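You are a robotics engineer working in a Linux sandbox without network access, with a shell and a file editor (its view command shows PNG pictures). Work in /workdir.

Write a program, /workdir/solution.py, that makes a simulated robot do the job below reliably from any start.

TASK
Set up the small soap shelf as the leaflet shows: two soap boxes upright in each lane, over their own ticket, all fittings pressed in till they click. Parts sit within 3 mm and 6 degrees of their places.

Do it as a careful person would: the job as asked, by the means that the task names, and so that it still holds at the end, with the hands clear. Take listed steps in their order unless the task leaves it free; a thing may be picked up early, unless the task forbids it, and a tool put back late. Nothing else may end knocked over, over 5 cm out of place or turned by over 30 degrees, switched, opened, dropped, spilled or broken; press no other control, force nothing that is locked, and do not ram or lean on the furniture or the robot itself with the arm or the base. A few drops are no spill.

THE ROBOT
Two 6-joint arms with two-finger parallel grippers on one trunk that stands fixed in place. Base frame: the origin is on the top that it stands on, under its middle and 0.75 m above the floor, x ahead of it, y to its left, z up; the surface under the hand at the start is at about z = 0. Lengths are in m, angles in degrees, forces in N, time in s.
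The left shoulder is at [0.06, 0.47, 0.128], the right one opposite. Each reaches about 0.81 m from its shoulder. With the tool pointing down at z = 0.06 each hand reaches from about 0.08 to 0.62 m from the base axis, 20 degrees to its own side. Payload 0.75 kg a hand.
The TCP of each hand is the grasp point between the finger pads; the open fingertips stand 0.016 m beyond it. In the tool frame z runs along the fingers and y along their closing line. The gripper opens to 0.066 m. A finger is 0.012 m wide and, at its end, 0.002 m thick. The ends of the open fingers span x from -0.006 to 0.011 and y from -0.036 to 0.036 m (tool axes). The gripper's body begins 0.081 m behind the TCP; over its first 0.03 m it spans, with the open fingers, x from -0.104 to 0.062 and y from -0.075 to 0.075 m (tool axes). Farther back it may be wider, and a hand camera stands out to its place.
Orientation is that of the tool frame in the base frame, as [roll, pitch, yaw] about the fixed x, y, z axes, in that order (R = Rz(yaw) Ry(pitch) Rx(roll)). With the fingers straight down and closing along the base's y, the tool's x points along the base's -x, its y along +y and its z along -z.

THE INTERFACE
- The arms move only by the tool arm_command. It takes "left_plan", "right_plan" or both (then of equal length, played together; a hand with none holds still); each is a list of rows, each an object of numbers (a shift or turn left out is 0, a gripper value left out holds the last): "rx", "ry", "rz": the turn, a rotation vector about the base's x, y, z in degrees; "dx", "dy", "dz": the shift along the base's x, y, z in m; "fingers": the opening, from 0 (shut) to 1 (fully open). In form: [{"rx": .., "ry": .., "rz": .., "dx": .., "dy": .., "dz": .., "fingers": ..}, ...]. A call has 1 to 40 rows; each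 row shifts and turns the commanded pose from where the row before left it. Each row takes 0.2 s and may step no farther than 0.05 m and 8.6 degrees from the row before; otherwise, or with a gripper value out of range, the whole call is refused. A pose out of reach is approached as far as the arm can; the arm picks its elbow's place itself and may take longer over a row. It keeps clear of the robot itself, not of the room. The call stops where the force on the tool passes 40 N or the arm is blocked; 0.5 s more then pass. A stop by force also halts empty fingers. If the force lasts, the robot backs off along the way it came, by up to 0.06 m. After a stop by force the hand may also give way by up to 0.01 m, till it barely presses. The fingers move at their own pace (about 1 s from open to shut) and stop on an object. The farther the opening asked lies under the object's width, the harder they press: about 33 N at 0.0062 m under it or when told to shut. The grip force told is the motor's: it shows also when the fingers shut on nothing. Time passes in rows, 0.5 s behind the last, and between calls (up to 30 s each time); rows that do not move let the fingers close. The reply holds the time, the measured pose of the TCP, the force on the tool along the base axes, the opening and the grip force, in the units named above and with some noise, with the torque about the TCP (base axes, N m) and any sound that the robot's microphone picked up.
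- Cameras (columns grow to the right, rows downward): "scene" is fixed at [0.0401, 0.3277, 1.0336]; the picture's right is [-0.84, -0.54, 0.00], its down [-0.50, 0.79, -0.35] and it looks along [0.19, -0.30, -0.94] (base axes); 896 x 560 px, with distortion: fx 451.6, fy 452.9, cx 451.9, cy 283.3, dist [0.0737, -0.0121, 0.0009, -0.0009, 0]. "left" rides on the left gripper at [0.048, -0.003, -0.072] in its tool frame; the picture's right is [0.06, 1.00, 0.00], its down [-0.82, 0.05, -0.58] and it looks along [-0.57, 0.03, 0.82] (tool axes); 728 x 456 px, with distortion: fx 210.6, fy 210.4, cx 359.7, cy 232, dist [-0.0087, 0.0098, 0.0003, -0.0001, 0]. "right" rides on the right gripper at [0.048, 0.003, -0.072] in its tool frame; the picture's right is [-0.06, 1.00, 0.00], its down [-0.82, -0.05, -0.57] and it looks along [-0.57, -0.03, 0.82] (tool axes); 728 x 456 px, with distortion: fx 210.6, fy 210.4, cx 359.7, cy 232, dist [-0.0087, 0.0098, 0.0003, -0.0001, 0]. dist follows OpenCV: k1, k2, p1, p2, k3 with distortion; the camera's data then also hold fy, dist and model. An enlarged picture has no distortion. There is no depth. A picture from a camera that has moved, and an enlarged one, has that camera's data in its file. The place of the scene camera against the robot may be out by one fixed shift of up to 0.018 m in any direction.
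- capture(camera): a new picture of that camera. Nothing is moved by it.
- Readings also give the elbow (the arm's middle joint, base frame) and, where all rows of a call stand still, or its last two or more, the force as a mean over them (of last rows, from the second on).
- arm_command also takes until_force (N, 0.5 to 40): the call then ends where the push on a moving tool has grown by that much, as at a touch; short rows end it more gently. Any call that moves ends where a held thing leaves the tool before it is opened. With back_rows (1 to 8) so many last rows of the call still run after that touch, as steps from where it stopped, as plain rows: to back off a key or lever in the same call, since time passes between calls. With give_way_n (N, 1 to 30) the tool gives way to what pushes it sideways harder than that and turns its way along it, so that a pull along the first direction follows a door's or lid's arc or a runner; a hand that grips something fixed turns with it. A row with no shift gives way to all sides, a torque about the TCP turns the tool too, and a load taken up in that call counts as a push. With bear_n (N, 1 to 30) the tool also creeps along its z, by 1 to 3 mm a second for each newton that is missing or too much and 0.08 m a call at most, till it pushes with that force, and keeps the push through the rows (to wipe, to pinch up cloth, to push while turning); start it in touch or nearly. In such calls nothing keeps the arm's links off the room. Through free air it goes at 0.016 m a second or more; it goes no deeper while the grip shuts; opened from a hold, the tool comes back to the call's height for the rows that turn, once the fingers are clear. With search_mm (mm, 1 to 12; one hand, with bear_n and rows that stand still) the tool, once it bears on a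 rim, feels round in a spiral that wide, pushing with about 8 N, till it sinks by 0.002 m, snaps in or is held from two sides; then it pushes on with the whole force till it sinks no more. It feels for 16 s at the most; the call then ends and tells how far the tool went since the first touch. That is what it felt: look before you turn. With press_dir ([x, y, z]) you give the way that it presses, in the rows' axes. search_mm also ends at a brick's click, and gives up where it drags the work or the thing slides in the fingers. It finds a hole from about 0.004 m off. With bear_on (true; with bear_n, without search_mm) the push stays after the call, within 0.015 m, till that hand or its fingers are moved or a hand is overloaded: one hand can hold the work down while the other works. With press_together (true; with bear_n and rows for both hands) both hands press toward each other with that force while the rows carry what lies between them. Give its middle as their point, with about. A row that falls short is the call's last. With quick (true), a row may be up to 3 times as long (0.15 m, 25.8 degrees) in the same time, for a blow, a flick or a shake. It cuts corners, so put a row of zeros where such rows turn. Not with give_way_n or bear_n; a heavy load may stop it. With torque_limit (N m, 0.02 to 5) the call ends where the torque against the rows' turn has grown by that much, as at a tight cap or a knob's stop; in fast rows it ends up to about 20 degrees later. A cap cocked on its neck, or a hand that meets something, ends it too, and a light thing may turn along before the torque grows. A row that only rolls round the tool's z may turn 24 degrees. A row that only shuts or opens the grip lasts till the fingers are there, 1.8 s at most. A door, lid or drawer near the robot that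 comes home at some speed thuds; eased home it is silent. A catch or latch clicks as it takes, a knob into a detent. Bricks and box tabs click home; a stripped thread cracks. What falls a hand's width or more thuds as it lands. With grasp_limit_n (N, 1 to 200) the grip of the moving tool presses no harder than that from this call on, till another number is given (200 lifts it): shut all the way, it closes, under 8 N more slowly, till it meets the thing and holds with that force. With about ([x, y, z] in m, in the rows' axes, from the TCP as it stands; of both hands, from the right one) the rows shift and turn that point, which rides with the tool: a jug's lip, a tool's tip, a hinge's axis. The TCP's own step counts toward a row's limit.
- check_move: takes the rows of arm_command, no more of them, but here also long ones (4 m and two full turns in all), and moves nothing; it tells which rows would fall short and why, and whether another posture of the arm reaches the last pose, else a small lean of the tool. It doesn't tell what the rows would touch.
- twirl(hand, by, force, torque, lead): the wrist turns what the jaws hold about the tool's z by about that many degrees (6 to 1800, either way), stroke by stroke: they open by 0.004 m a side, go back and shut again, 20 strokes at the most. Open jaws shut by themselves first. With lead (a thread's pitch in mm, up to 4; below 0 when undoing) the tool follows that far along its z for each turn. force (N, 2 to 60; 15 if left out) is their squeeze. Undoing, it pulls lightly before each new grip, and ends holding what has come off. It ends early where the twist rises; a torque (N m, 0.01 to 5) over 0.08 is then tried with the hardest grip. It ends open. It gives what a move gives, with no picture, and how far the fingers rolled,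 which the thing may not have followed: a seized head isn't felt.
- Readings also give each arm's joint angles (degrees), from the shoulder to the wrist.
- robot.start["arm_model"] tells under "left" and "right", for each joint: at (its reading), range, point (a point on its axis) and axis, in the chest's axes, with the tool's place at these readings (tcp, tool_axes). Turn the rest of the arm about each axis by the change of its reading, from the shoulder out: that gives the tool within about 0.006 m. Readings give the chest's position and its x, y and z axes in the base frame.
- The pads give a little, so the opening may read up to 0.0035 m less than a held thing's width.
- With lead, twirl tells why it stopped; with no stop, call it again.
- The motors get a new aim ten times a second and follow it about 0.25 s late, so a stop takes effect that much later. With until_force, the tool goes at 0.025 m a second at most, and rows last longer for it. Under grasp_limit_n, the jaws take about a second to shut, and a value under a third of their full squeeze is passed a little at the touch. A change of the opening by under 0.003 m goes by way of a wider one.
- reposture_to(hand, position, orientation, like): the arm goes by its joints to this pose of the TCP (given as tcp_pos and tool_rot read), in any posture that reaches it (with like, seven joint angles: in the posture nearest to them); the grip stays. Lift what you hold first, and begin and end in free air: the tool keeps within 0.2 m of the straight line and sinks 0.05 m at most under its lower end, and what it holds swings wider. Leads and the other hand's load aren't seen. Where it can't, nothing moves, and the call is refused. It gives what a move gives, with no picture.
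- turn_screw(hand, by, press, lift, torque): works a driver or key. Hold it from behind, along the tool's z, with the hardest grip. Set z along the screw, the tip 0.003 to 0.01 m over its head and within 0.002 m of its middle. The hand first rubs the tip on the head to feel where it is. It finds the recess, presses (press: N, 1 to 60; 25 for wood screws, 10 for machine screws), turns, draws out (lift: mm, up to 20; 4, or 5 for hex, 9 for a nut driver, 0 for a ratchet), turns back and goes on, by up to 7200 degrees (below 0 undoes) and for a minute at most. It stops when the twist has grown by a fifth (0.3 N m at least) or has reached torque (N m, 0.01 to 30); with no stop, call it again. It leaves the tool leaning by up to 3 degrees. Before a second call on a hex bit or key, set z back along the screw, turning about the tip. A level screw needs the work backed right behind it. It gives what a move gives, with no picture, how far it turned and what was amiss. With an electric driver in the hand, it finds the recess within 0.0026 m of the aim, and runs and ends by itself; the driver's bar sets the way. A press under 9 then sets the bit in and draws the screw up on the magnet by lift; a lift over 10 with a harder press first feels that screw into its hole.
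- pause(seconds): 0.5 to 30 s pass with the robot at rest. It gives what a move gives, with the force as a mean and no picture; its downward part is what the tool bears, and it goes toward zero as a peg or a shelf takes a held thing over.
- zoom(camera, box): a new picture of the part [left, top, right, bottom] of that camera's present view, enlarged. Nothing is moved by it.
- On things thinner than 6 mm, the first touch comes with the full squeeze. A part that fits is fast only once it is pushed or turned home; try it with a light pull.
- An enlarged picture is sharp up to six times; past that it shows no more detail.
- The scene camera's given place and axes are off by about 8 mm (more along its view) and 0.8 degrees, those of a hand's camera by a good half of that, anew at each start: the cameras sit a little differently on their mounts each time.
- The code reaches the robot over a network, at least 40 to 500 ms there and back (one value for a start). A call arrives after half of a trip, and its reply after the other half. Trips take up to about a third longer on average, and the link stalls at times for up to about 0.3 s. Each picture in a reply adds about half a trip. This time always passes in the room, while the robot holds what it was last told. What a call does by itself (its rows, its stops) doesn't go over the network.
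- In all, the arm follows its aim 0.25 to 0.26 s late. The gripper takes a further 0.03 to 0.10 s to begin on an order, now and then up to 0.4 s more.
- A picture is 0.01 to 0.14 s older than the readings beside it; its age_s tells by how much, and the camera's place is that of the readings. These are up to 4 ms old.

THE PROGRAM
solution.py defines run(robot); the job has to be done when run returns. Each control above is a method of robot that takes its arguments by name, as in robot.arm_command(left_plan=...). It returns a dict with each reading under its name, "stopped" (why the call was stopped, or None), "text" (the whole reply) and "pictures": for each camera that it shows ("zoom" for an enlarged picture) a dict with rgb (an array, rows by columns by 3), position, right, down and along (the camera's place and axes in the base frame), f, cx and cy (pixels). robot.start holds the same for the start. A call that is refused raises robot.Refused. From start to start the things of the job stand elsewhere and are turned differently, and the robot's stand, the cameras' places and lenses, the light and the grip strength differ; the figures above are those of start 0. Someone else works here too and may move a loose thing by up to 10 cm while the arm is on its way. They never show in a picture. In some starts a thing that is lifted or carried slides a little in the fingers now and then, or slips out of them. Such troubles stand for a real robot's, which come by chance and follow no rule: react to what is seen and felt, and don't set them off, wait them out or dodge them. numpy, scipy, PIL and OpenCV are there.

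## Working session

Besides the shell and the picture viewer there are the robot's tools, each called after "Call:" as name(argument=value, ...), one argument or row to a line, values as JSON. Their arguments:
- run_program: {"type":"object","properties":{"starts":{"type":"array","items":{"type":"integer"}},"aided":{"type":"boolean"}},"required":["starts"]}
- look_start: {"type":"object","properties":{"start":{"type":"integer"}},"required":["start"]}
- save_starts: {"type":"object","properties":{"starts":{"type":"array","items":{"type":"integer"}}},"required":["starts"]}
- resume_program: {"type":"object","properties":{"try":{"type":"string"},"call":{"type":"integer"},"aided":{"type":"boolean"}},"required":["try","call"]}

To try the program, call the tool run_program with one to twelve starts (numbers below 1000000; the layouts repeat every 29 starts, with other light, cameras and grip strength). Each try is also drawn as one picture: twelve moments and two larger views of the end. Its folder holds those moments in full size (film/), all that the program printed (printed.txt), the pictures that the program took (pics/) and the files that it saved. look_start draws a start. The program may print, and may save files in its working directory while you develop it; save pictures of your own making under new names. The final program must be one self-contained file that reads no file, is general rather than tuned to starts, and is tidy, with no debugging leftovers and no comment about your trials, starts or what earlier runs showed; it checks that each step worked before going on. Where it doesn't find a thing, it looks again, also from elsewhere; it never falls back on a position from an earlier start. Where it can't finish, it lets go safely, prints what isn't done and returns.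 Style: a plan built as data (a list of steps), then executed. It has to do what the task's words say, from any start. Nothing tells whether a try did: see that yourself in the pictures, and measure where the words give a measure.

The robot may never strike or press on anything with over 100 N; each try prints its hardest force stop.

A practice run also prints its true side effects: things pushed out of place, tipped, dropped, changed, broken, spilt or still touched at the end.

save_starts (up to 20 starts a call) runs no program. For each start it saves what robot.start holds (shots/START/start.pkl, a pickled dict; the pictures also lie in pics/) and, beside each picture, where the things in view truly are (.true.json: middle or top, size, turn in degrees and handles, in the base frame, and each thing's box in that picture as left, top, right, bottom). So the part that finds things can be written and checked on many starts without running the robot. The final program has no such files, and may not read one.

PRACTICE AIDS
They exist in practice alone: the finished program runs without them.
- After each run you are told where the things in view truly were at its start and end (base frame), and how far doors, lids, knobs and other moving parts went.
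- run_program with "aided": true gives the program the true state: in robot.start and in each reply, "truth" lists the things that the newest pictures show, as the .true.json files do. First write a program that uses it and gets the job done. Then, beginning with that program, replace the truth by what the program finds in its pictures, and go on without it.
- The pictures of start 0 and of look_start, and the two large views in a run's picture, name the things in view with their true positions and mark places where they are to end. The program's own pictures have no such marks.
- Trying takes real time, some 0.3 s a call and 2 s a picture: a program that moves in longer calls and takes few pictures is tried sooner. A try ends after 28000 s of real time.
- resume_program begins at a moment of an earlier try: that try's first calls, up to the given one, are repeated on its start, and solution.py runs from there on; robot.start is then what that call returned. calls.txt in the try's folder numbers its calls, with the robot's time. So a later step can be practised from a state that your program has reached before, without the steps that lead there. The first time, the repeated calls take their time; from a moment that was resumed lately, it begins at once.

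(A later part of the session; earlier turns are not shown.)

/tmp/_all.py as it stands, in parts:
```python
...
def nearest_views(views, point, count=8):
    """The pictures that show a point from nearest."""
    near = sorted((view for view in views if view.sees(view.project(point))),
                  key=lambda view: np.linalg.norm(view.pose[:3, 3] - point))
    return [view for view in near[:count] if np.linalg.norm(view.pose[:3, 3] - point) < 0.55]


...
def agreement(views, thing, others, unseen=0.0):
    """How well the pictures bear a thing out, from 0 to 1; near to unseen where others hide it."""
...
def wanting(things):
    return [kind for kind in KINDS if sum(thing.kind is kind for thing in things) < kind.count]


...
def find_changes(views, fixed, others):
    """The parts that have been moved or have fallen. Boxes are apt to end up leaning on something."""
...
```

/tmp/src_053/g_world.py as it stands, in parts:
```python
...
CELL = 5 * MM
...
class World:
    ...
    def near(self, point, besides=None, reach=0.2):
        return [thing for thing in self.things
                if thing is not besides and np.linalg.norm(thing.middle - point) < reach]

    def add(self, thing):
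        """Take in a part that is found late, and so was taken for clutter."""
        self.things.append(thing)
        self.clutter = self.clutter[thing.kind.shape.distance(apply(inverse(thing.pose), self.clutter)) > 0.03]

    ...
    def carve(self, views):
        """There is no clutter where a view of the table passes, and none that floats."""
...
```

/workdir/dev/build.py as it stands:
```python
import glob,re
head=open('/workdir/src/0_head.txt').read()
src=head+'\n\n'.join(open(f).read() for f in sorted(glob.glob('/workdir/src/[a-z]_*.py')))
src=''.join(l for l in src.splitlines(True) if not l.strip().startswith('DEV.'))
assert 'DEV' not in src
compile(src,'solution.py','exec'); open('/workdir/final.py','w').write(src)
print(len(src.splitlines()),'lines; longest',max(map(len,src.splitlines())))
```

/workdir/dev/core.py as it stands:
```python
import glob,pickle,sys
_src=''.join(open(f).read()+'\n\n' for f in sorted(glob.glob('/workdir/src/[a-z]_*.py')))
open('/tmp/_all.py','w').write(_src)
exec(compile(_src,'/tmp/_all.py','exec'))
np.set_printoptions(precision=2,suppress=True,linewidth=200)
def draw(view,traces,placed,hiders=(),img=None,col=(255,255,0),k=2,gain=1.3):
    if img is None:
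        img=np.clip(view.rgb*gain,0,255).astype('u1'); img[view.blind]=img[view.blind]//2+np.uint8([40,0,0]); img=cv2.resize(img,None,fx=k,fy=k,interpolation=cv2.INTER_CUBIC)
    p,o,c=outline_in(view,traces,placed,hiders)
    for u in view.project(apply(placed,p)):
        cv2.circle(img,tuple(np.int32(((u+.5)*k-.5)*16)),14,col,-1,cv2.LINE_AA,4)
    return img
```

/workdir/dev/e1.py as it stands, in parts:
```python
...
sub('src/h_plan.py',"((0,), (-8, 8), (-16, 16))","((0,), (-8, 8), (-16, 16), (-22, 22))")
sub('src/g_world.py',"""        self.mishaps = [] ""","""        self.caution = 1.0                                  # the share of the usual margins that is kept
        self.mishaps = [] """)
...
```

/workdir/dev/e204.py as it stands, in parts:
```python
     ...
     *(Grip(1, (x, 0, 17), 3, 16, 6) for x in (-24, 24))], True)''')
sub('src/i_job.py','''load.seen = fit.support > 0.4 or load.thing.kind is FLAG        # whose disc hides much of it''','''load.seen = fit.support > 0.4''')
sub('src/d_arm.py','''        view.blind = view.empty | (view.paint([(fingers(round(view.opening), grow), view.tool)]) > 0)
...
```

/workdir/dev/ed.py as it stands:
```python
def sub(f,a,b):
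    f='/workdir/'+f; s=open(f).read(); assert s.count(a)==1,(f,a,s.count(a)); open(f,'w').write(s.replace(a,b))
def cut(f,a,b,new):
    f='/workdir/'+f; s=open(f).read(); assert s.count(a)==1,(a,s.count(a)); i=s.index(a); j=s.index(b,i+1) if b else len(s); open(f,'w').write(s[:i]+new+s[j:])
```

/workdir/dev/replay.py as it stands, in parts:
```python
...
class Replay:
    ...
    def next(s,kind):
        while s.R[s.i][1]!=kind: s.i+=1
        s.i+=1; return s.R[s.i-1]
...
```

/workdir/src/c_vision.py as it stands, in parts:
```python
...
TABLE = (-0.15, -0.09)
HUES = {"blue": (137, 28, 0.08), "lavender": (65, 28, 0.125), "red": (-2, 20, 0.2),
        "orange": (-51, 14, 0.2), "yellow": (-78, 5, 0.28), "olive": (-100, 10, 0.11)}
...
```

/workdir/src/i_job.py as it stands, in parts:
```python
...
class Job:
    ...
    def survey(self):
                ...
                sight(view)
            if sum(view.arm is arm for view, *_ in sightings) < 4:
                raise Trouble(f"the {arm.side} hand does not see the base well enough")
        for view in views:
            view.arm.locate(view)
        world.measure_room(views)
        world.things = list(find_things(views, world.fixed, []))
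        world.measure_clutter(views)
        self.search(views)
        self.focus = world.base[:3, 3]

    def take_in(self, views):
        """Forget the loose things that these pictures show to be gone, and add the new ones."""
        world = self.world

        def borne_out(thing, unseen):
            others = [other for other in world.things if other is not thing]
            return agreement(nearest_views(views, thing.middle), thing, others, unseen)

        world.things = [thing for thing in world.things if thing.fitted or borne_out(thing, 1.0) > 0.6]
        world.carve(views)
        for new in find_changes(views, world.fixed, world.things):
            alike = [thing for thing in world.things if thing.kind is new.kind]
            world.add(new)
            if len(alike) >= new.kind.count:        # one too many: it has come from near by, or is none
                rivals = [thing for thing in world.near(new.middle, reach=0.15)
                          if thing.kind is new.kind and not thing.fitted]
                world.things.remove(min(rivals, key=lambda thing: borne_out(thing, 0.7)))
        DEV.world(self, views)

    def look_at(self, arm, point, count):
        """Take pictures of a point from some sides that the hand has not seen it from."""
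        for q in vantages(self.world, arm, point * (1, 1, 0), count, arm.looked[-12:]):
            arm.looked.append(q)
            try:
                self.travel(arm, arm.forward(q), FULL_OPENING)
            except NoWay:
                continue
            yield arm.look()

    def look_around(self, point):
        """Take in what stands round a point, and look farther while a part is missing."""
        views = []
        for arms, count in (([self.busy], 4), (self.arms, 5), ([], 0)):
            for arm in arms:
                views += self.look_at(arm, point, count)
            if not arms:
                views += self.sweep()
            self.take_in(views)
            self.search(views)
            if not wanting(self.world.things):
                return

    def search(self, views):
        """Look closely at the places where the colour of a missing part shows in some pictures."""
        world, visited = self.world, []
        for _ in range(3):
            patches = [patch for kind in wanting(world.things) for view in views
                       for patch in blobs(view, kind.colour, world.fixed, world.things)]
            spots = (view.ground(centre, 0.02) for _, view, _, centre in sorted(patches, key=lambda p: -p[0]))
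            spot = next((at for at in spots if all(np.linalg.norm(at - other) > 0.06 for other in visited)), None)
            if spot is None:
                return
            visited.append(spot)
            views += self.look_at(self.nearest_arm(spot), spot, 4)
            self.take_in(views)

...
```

View /tmp/sheet.png

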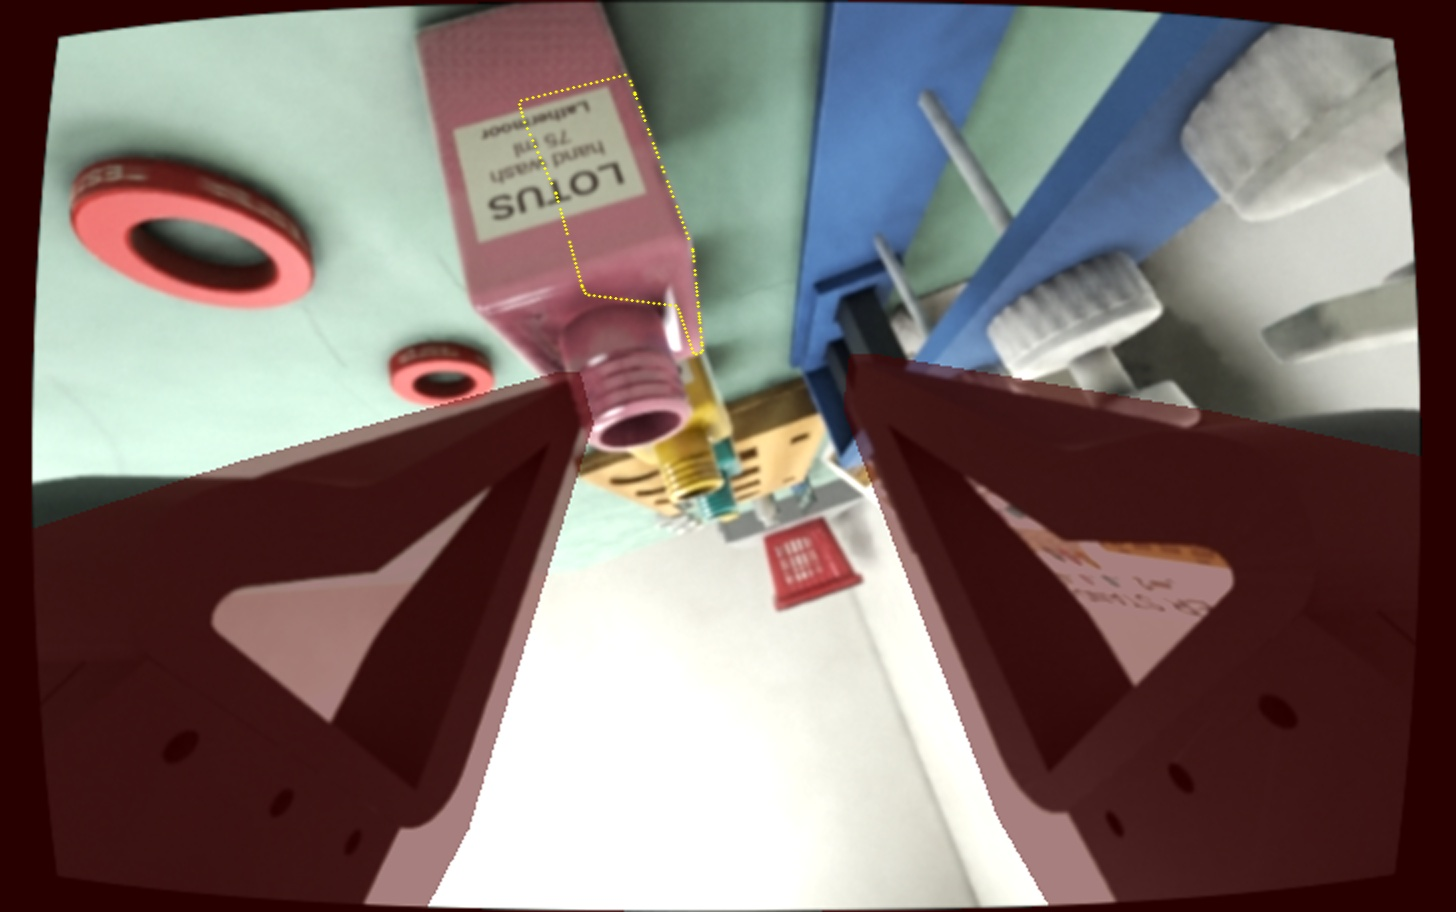

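```bash
cd /workdir/dev; cat > e_tmp.py <<'E'
from ed import *
cut('src/i_job.py','    def take_in(self, views):','    def look_at(','''    def take_in(self, views, anywhere):
        """Forget the loose things that these pictures show to be gone, and add the new ones.

        What is found amid the clutter is likely to be something else, and counts only with anywhere."""
        world = self.world

        def borne_out(thing, unseen):
            others = [other for other in world.things if other is not thing]
            return agreement(nearest_views(views, thing.middle), thing, others, unseen)

        world.things = [thing for thing in world.things if thing.fitted or borne_out(thing, 1.0) > 0.6]
        world.carve(views)
        for new in find_changes(views, world.fixed, world.things):
            if anywhere or not world.cluttered(new.middle):
                if new.kind in wanting(world.things):
                    world.add(new)
                else:       # one too many: it has come from near by, or it is none
                    world.things.append(new)
                    world.things.remove(min((thing for thing in world.near(new.middle, reach=0.15)
                                             if thing.kind is new.kind and not thing.fitted),
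                                            key=lambda thing: borne_out(thing, 0.7)))
        DEV.world(self, views)

''')
sub('src/i_job.py','''            self.take_in(views)
            self.search(views)
''','''            self.take_in(views, not arms)
            self.search(views, not arms)
''')
sub('src/i_job.py','''        self.search(views)
        self.focus''','''        self.search(views, anywhere=True)
        self.focus''')
sub('src/i_job.py','def search(self, views):','def search(self, views, anywhere):')
sub('src/i_job.py','''spot, 4)
            self.take_in(views)''','''spot, 4)
            self.take_in(views, anywhere)''')
sub('src/g_world.py','''    def add(self, thing):''','''    def cluttered(self, point):
        return (np.linalg.norm(self.clutter - point, axis=1) < CELL).any()

    def add(self, thing):''')
E
python3 e_tmp.py; cat > t138.py <<'E'
import glob,re
import numpy as np
for run in sorted(glob.glob('../runs/054_*')):
    L=open(run+'/log.txt').read().split('\n')
    for i,l in enumerate(L):
        if l.startswith('#'): head=l
        if l.startswith('    at') and l.endswith(' f'):
            m=np.array(l.split('[')[1].split(']')[0].split(),float); F=np.array(l.split('F [')[1].split(']')[0].split(),float)
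            if F[2]>5.5:
                nxt=next((x for x in L[i:] if 'TROUBLE' in x or 'released' in x or 'gripped' in x),'')
                print(run[13:],head.split('the ')[1].split(' mm')[0],m,F,'|',nxt.strip()[:70])
E
python3 t138.py; cat /tmp/t137.txt; grep -h "TROUBLE" ../runs/05[134]_*/log.txt | sed 's/.*call [0-9]*: //; s/; open.*//' | sed 's/lavender //; s/olive //; s/orange //' | sort | uniq -c | sort -rn
```

```text
tart41 orange box at 84, 13.5 [-6.3 -5.8  6.3] [-11.6   2.    8.6] | TROUBLE at call 497: the hand has met something on its way down; open 
tart44 orange box at 84, -18 [-0.6  0.9  5.4] [ 2.2 -1.3  6.7] | TROUBLE at call 283: the hand has met something on its way down; open 
tart44 orange box at 84, -18 [-0.2  1.3  4. ] [ 4.  -0.3 10. ] | TROUBLE at call 283: the hand has met something on its way down; open 
layout 0 053_start29/state81.pkl 46s route 0.5s: 
layout 1 053_start30/state81.pkl 58s route 0.6s: 
     19 no front fence can be brought to its place
     14 the box has slid in the fingers
     10 no free way for the left arm
      7 the ticket is not where it was
      7 the hand has met something on its way down
      6 the flag gives way instead of going in
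      4 the flag has met the rim of its slot
      4 the box sits askew between the fingers
      3 the ticket gives way instead of going in
      3 the front fence is not where it was
      2 the flag is not where it was
      2 the box is not where it was
      2 the back stop has slid in the fingers
      2 stopped in row 1 (right hand): the held thing left the tool
      2 stopped in row 1 (right hand): the force on the tool passed its limit at 40 N (the readings are from after the stop)
      1 the ticket has slid in the fingers
      1 the ticket does not click
      1 the front fence has met the rim of its slot
      1 the flag has slid in the fingers
      1 the divider has popped out again
      1 the divider has met the rim of its slot
      1 the divider gives way instead of going in
      1 the back stop is not where it was
      1 the back stop cannot be made out between the fingers
      1 stopped in row 8 (left hand): the held thing left the tool
      1 stopped in row 7 (left hand): the held thing left the tool
      1 stopped in row 5 (left hand): the held thing left the tool
      1 stopped in row 3 (right hand): the held thing left the tool
      1 stopped in row 18 (right hand): the held thing left the tool
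      1 stopped in row 14 (right hand): the held thing left the tool
      1 stopped in row 13 (left hand): the arm was blocked (arm near the robot's body)
      1 stopped in row 10 (left hand): the held thing left the tool
```

```bash
cd /workdir/runs; grep -l "arm was blocked" 05*/log.txt; grep -h -B12 -A14 "arm was blocked" 05[134]*/log.txt | cut -c1-170 | tail -40; grep -c "flag gives way\|flag has met" 05[134]*/log.txt | grep -v ":0"
```

```text
051_start57/log.txt
  gripped 1.9 of 3 F 21.0
  held 0.95 106 [-0.1 0.1 -0.0 0.5 -0.2 -0.1] open 1.9
  base 0.68 417 [-0.3 0.1 -0.1 -0.0 -0.1 -0.0]
    at [-0.5 -1.0 1.6] [-0.0 0.2 -0.1] F [0.8 -0.7 2.2] 
    at [-0.7 1.0 0.7] [0.1 -0.1 0.0] F [0.4 -0.6 1.7] 
    at [0.8 0.6 5.2] [0.1 -0.2 0.2] F [-3.5 -0.7 15.9] 
    >> call 112 arm_command  : snap
    wiggle
    at [-0.4 -0.4 -0.1] [-0.3 0.2 0.3] F [-3.0 -1.2 10.0] 
    at [-0.4 -0.2 -0.1] [-0.3 0.2 0.2] F [-3.4 -1.0 8.8] 
    at [-0.3 -0.3 -0.0] [-0.4 0.2 0.2] F [0.2 0.1 -0.7] released
#3 call 115 t=260 the divider at 42, 14 mm on the base left final from [178.2 366.2 23.0] tips (0, 0, 18) slant 5/5
    >> call 116 arm_command stopped in row 13 (left hand): the arm was blocked (arm near the robot's body); the comman 
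  TROUBLE at call 116: stopped in row 13 (left hand): the arm was blocked (arm near the robot's body); open 65.9 tips [175.6 366.7 88.6]
  world: wanting [] []
#4 call 126 t=286 the divider at 42, 14 mm on the base left final from [178.2 366.2 23.0] tips (0, 0, 18) slant 0/0
  seen 0.98 184 [-1.4 -0.9 -0.1 -0.1 -0.3 1.2]
    at [0.8 0.1 4.5] [0.0 -0.1 -0.9] F [0.3 -0.5 2.7] 
    at [-0.2 -0.4 0.3] [0.1 -0.2 -0.2] F [0.4 0.0 2.9] 
    at [0.8 0.0 0.3] [0.2 0.0 0.2] F [0.0 0.7 3.9] 
    at [1.0 0.1 1.4] [0.2 0.0 0.1] F [0.5 -1.3 2.6] 
  gripped 1.9 of 3 F 20.7
  held 0.98 110 [-0.0 -0.0 0.3 -0.1 -0.4 0.2] open 1.9
  base 0.63 434 [-0.3 0.0 -0.7 0.0 -0.0 -0.0]
    at [-1.1 0.3 1.5] [0.0 -0.2 -0.1] F [0.8 -0.5 1.0] 
    at [-0.2 0.1 -0.0] [0.0 -0.2 -0.1] F [1.5 0.2 1.0] 
    at [1.2 -0.2 4.5] [-0.0 -0.3 -0.1] F [-3.5 1.0 9.6] 
    >> call 141 arm_command  : snap
051_start57/log.txt:7
054_start41/log.txt:1
054_start94/log.txt:1
054_start98/log.txt:1
```

```bash
cd /workdir/runs; for r in 054_start41 054_start94 054_start98; do echo == $r; sed -n '/^#.*the flag/,/inspect/p' $r/log.txt | grep -v " f$" | cut -c1-150; done; echo; grep -h -B14 -A3 "passed its limit" 054_start76/log.txt | cut -c1-150 | head -24
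```

```text
== 054_start41
#28 call 693 t=1098 the flag at 134.5, -64.7 mm on the base right final from [576.7 -279.0 51.9] tips (0, 0, 24) slant 10/10
  seen 0.97 102 [0.4 -0.5 -0.0 0.0 0.2 1.2]
  gripped 4.9 of 6 F 32.9
  held 0.60 21 [0.9 0.2 -0.3 0.1 -0.8 -0.0] open 4.9
  base 0.79 219 [-1.0 0.3 -0.4 -0.0 0.2 -0.1]
    at [-2.0 0.8 8.8] [0.3 0.9 -0.2] F [5.0 -1.1 18.1] 
  TROUBLE at call 709: the flag has met the rim of its slot; open 4.9 tips [279.4 -37.7 45.1]
  held 1.00 37 [0.6 0.3 -0.3 0.2 -0.7 0.1] open 4.9
  base 0.82 241 [-0.2 -0.8 -0.6 -0.2 0.1 -0.0]
    at [0.3 -0.1 0.8] [-0.1 0.0 -0.4] F [-1.6 -0.0 4.5] 
    >> call 718 arm_command  : snap
    at [-0.1 -0.5 -0.7] [-0.2 0.0 -0.3] F [-2.6 -0.0 5.0] 
    at [-0.2 -0.6 -0.8] [-0.2 0.1 -0.2] F [-1.7 -0.4 8.0] 
    at [0.1 -0.8 -0.5] [-0.2 0.0 -0.2] F [1.8 -1.1 -1.5] released
  inspect the divider at -126, 14 mm on the base 0.88
== 054_start94
#24 call 582 t=1176 the flag at 134.5, -64.7 mm on the base right final from [431.4 -140.8 51.9] tips (0, 0, 24) slant 5/5
  seen 0.96 107 [-0.1 -0.8 -0.0 -0.2 -0.2 -2.1]
  gripped 4.9 of 6 F 32.8
  held 0.97 33 [-0.4 0.1 -0.1 -0.0 0.4 -0.0] open 4.9
  base 0.80 248 [-0.4 -0.7 -0.4 -0.1 0.1 0.2]
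    at [-2.2 1.7 6.6] [0.5 0.7 0.1] F [4.1 -0.2 22.0] 
    wiggle
    at [-3.8 1.9 6.6] [0.4 1.2 0.1] F [0.5 0.3 16.3] 
    wiggle
    at [-4.1 1.2 5.9] [0.5 1.3 0.1] F [-1.2 -0.1 15.5] 
  TROUBLE at call 599: the flag has met the rim of its slot; open 4.9 tips [127.0 -144.5 42.8]
  held 0.82 28 [0.6 -0.1 0.1 0.2 -0.6 0.0] open 4.9
  base 0.82 259 [-0.3 -0.6 -0.4 -0.1 0.1 0.2]
    at [0.1 0.3 4.8] [-0.2 -0.1 -0.1] F [5.6 -0.5 15.1] 
    >> call 607 arm_command  : snap
    wiggle
    at [-0.1 0.6 -0.0] [-0.2 -0.4 -0.1] F [1.5 -0.4 10.5] 
    at [-0.1 0.6 -0.0] [-0.2 -0.4 -0.1] F [2.7 0.6 7.9] 
    at [0.2 0.1 0.4] [-0.4 -0.5 -0.1] F [2.7 -0.6 -0.5] released
  inspect the divider at -126, 14 mm on the base 0.78
== 054_start98
#23 call 581 t=1099 the flag at 134.5, -64.7 mm on the base right final from [595.6 -230.5 51.9] tips (0, 0, 24) slant 10/10
  seen 0.83 91 [1.6 1.7 -0.1 0.1 0.5 -6.2]
  gripped 5.3 of 6 F 25.9
  held 1.00 32 [0.3 -0.2 -0.2 0.2 -0.3 -0.1] open 4.8
  base 0.74 230 [-0.9 0.6 -0.3 0.1 0.3 0.0]
    at [-0.9 0.9 6.9] [0.4 0.8 -0.1] F [3.5 -1.6 17.7] 
    wiggle
    at [-2.2 0.6 6.5] [0.5 1.0 -0.1] F [2.5 -0.5 12.5] 
    wiggle
    at [-1.3 -0.2 5.1] [0.4 0.8 -0.0] F [2.3 -1.5 15.4] 
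  TROUBLE at call 596: the flag has met the rim of its slot; open 4.8 tips [316.3 -81.8 39.1]
  held 1.00 27 [-5.6 0.0 -0.5 -0.1 5.5 0.0] open 4.8
  TROUBLE at call 600: the flag has slid in the fingers; open 4.8 tips [316.7 -83.6 87.0]
  held 1.00 27 [0.1 0.1 -0.0 0.2 -0.1 0.0] open 4.8
  base 0.80 265 [0.0 -0.9 -0.6 -0.2 0.1 0.0]
    at [0.3 0.5 1.6] [0.1 0.1 -0.4] F [-2.5 1.3 2.6] 
    >> call 610 arm_command  : snap
    at [0.6 0.2 -0.3] [0.2 0.2 -0.3] F [-3.9 3.7 3.0] 
    at [1.1 0.6 -0.9] [0.2 0.1 -0.4] F [1.0 1.0 4.5] 
    at [1.4 0.6 -0.8] [0.2 0.0 -0.4] F [1.0 0.3 -1.5] released
  inspect the divider at -126, 14 mm on the base 0.78

    at [-0.1 0.1 -2.1] [0.2 0.0 -0.3] F [-1.6 -1.9 4.2] 
    at [-0.2 0.2 -1.7] [0.2 0.1 -0.3] F [0.0 0.4 -0.1] released
#22 call 526 t=928 the olive ticket at 0, -64.7 mm on the base right final from [448.3 -114.4 15.5] tips (0, 1, 12) slant 0/0
  seen 0.68 71 [0.1 -0.7 -0.1 -0.1 0.0 -0.4]
    at [-0.1 0.2 1.0] [0.0 -0.1 -0.1] F [-1.6 0.3 2.7] f
    at [0.0 0.9 -0.7] [0.0 -0.1 -0.0] F [-1.9 2.4 1.8] f
    at [0.6 0.3 0.1] [0.0 -0.1 -0.0] F [-1.2 1.8 2.0] f
  gripped 52.8 of 54 F 32.8
  held 0.99 70 [-0.0 -0.2 -1.9 0.0 0.1 0.0] open 52.8
  base 0.71 396 [-0.1 -0.8 -0.7 -0.1 0.0 0.0]
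    at [-0.6 0.6 0.2] [0.3 0.1 0.1] F [-2.1 1.5 1.8] f
    at [-0.8 -1.1 -0.8] [-0.2 -0.2 0.0] F [-1.4 0.7 1.8] f
    at [-0.4 0.3 -0.5] [-0.3 -0.3 0.0] F [7.7 -3.8 -1.0] f
    at [-0.6 1.2 4.7] [0.3 0.4 -0.4] F [-2.8 0.9 13.4] 
    >> call 542 arm_command stopped in row 1 (right hand): the force on the tool passed its limit at 40 N (the reading 
  TROUBLE at call 542: stopped in row 1 (right hand): the force on the tool passed its limit at 40 N (the readings are from after the stop); open 52.8
  held 0.99 68 [0.0 -0.7 0.1 -1.4 -0.1 -0.3] open 52.8
  base 0.75 388 [-0.2 -0.4 -0.8 -0.1 0.0 -0.0]
    at [-0.4 -0.6 2.7] [-0.3 0.2 -0.0] F [-2.1 1.8 2.0] f
```

```bash
cd /workdir/runs; for f in 0[345]*/log.txt; do awk -v f=$f '/^#/{h=$0} /TROUBLE.*left the tool/{print f, h}' $f; done | sed 's/call [0-9]* t=[0-9]* //; s/ mm on the base//; s/from.*//' ; ls -d 0[345]*_start* | wc -l; cat /tmp/t137.txt
```

```text
030_start11/log.txt #13 the orange box at 84, -18.6 right final 
032_start11/log.txt #15 the olive box at 0, 13.5 right final 
043_start60/log.txt #13 the orange box at 84, 13.5 right final 
043_start61/log.txt #12 the orange box at 84, -18 right final 
043_start61/log.txt #16 the olive box at 0, 13.5 right RELAY to [140.0 -60.0 0.0] 
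047_start65/log.txt #10 the olive box at 0, -18 right final 
047_start68/log.txt #13 the olive box at 0, 13.5 right final 
047_start68/log.txt #14 the olive box at 0, 13.5 left RELAY to [140.0 -60.0 0.0] 
049_start26/log.txt #5 the divider at 126, 14 right final 
051_start50/log.txt #11 the orange box at 84, -18 right final 
051_start50/log.txt #14 the lavender box at -84, 13.5 left final 
051_start50/log.txt #16 the olive box at 0, 13.5 right final 
053_start35/log.txt #10 the lavender box at -84, -18 right RELAY to [140.0 -60.0 0.0] 
053_start38/log.txt #13 the lavender box at -84, 13.5 right RELAY to [140.0 -60.0 0.0] 
054_start100/log.txt #9 the olive box at 0, -18 right final 
054_start100/log.txt #13 the lavender box at -84, 13.5 left final 
054_start41/log.txt #12 the lavender box at -84, 13.5 left final 
054_start41/log.txt #15 the lavender box at -84, 13.5 left final 
102
layout 0 053_start29/state81.pkl 46s route 0.5s: 
layout 1 053_start30/state81.pkl 58s route 0.6s: 
layout 2 053_start31/state81.pkl 31s route 0.5s: 
```

```bash
pkill -f t137.py; cd /workdir/dev; cp -r ../src /tmp/src_055; cp whole.py ../solution.py; cat whole.py; python3 -c "import core"; python3 build.py; python3 -m pyflakes ../final.py 2>&1 | head; awk 'length>120' ../final.py | head
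```

```text
import sys; sys.path.insert(0,'/workdir/dev')
from devtools import *
def run(robot):
    init=Job.__init__
    def spy(s,r): init(s,r); DEV.job=s
    Job.__init__=spy
    core.run(Counted(robot)); print('cpu',round(time.process_time()))
2293 lines; longest 121
python3.13: No module named pyflakes
            guesses = [(2, 0), (9, 0), (-5, 0)] + [(3, sign * turn) for turn in (12, 25, 40, 60, 88) for sign in (1, -1)]
```

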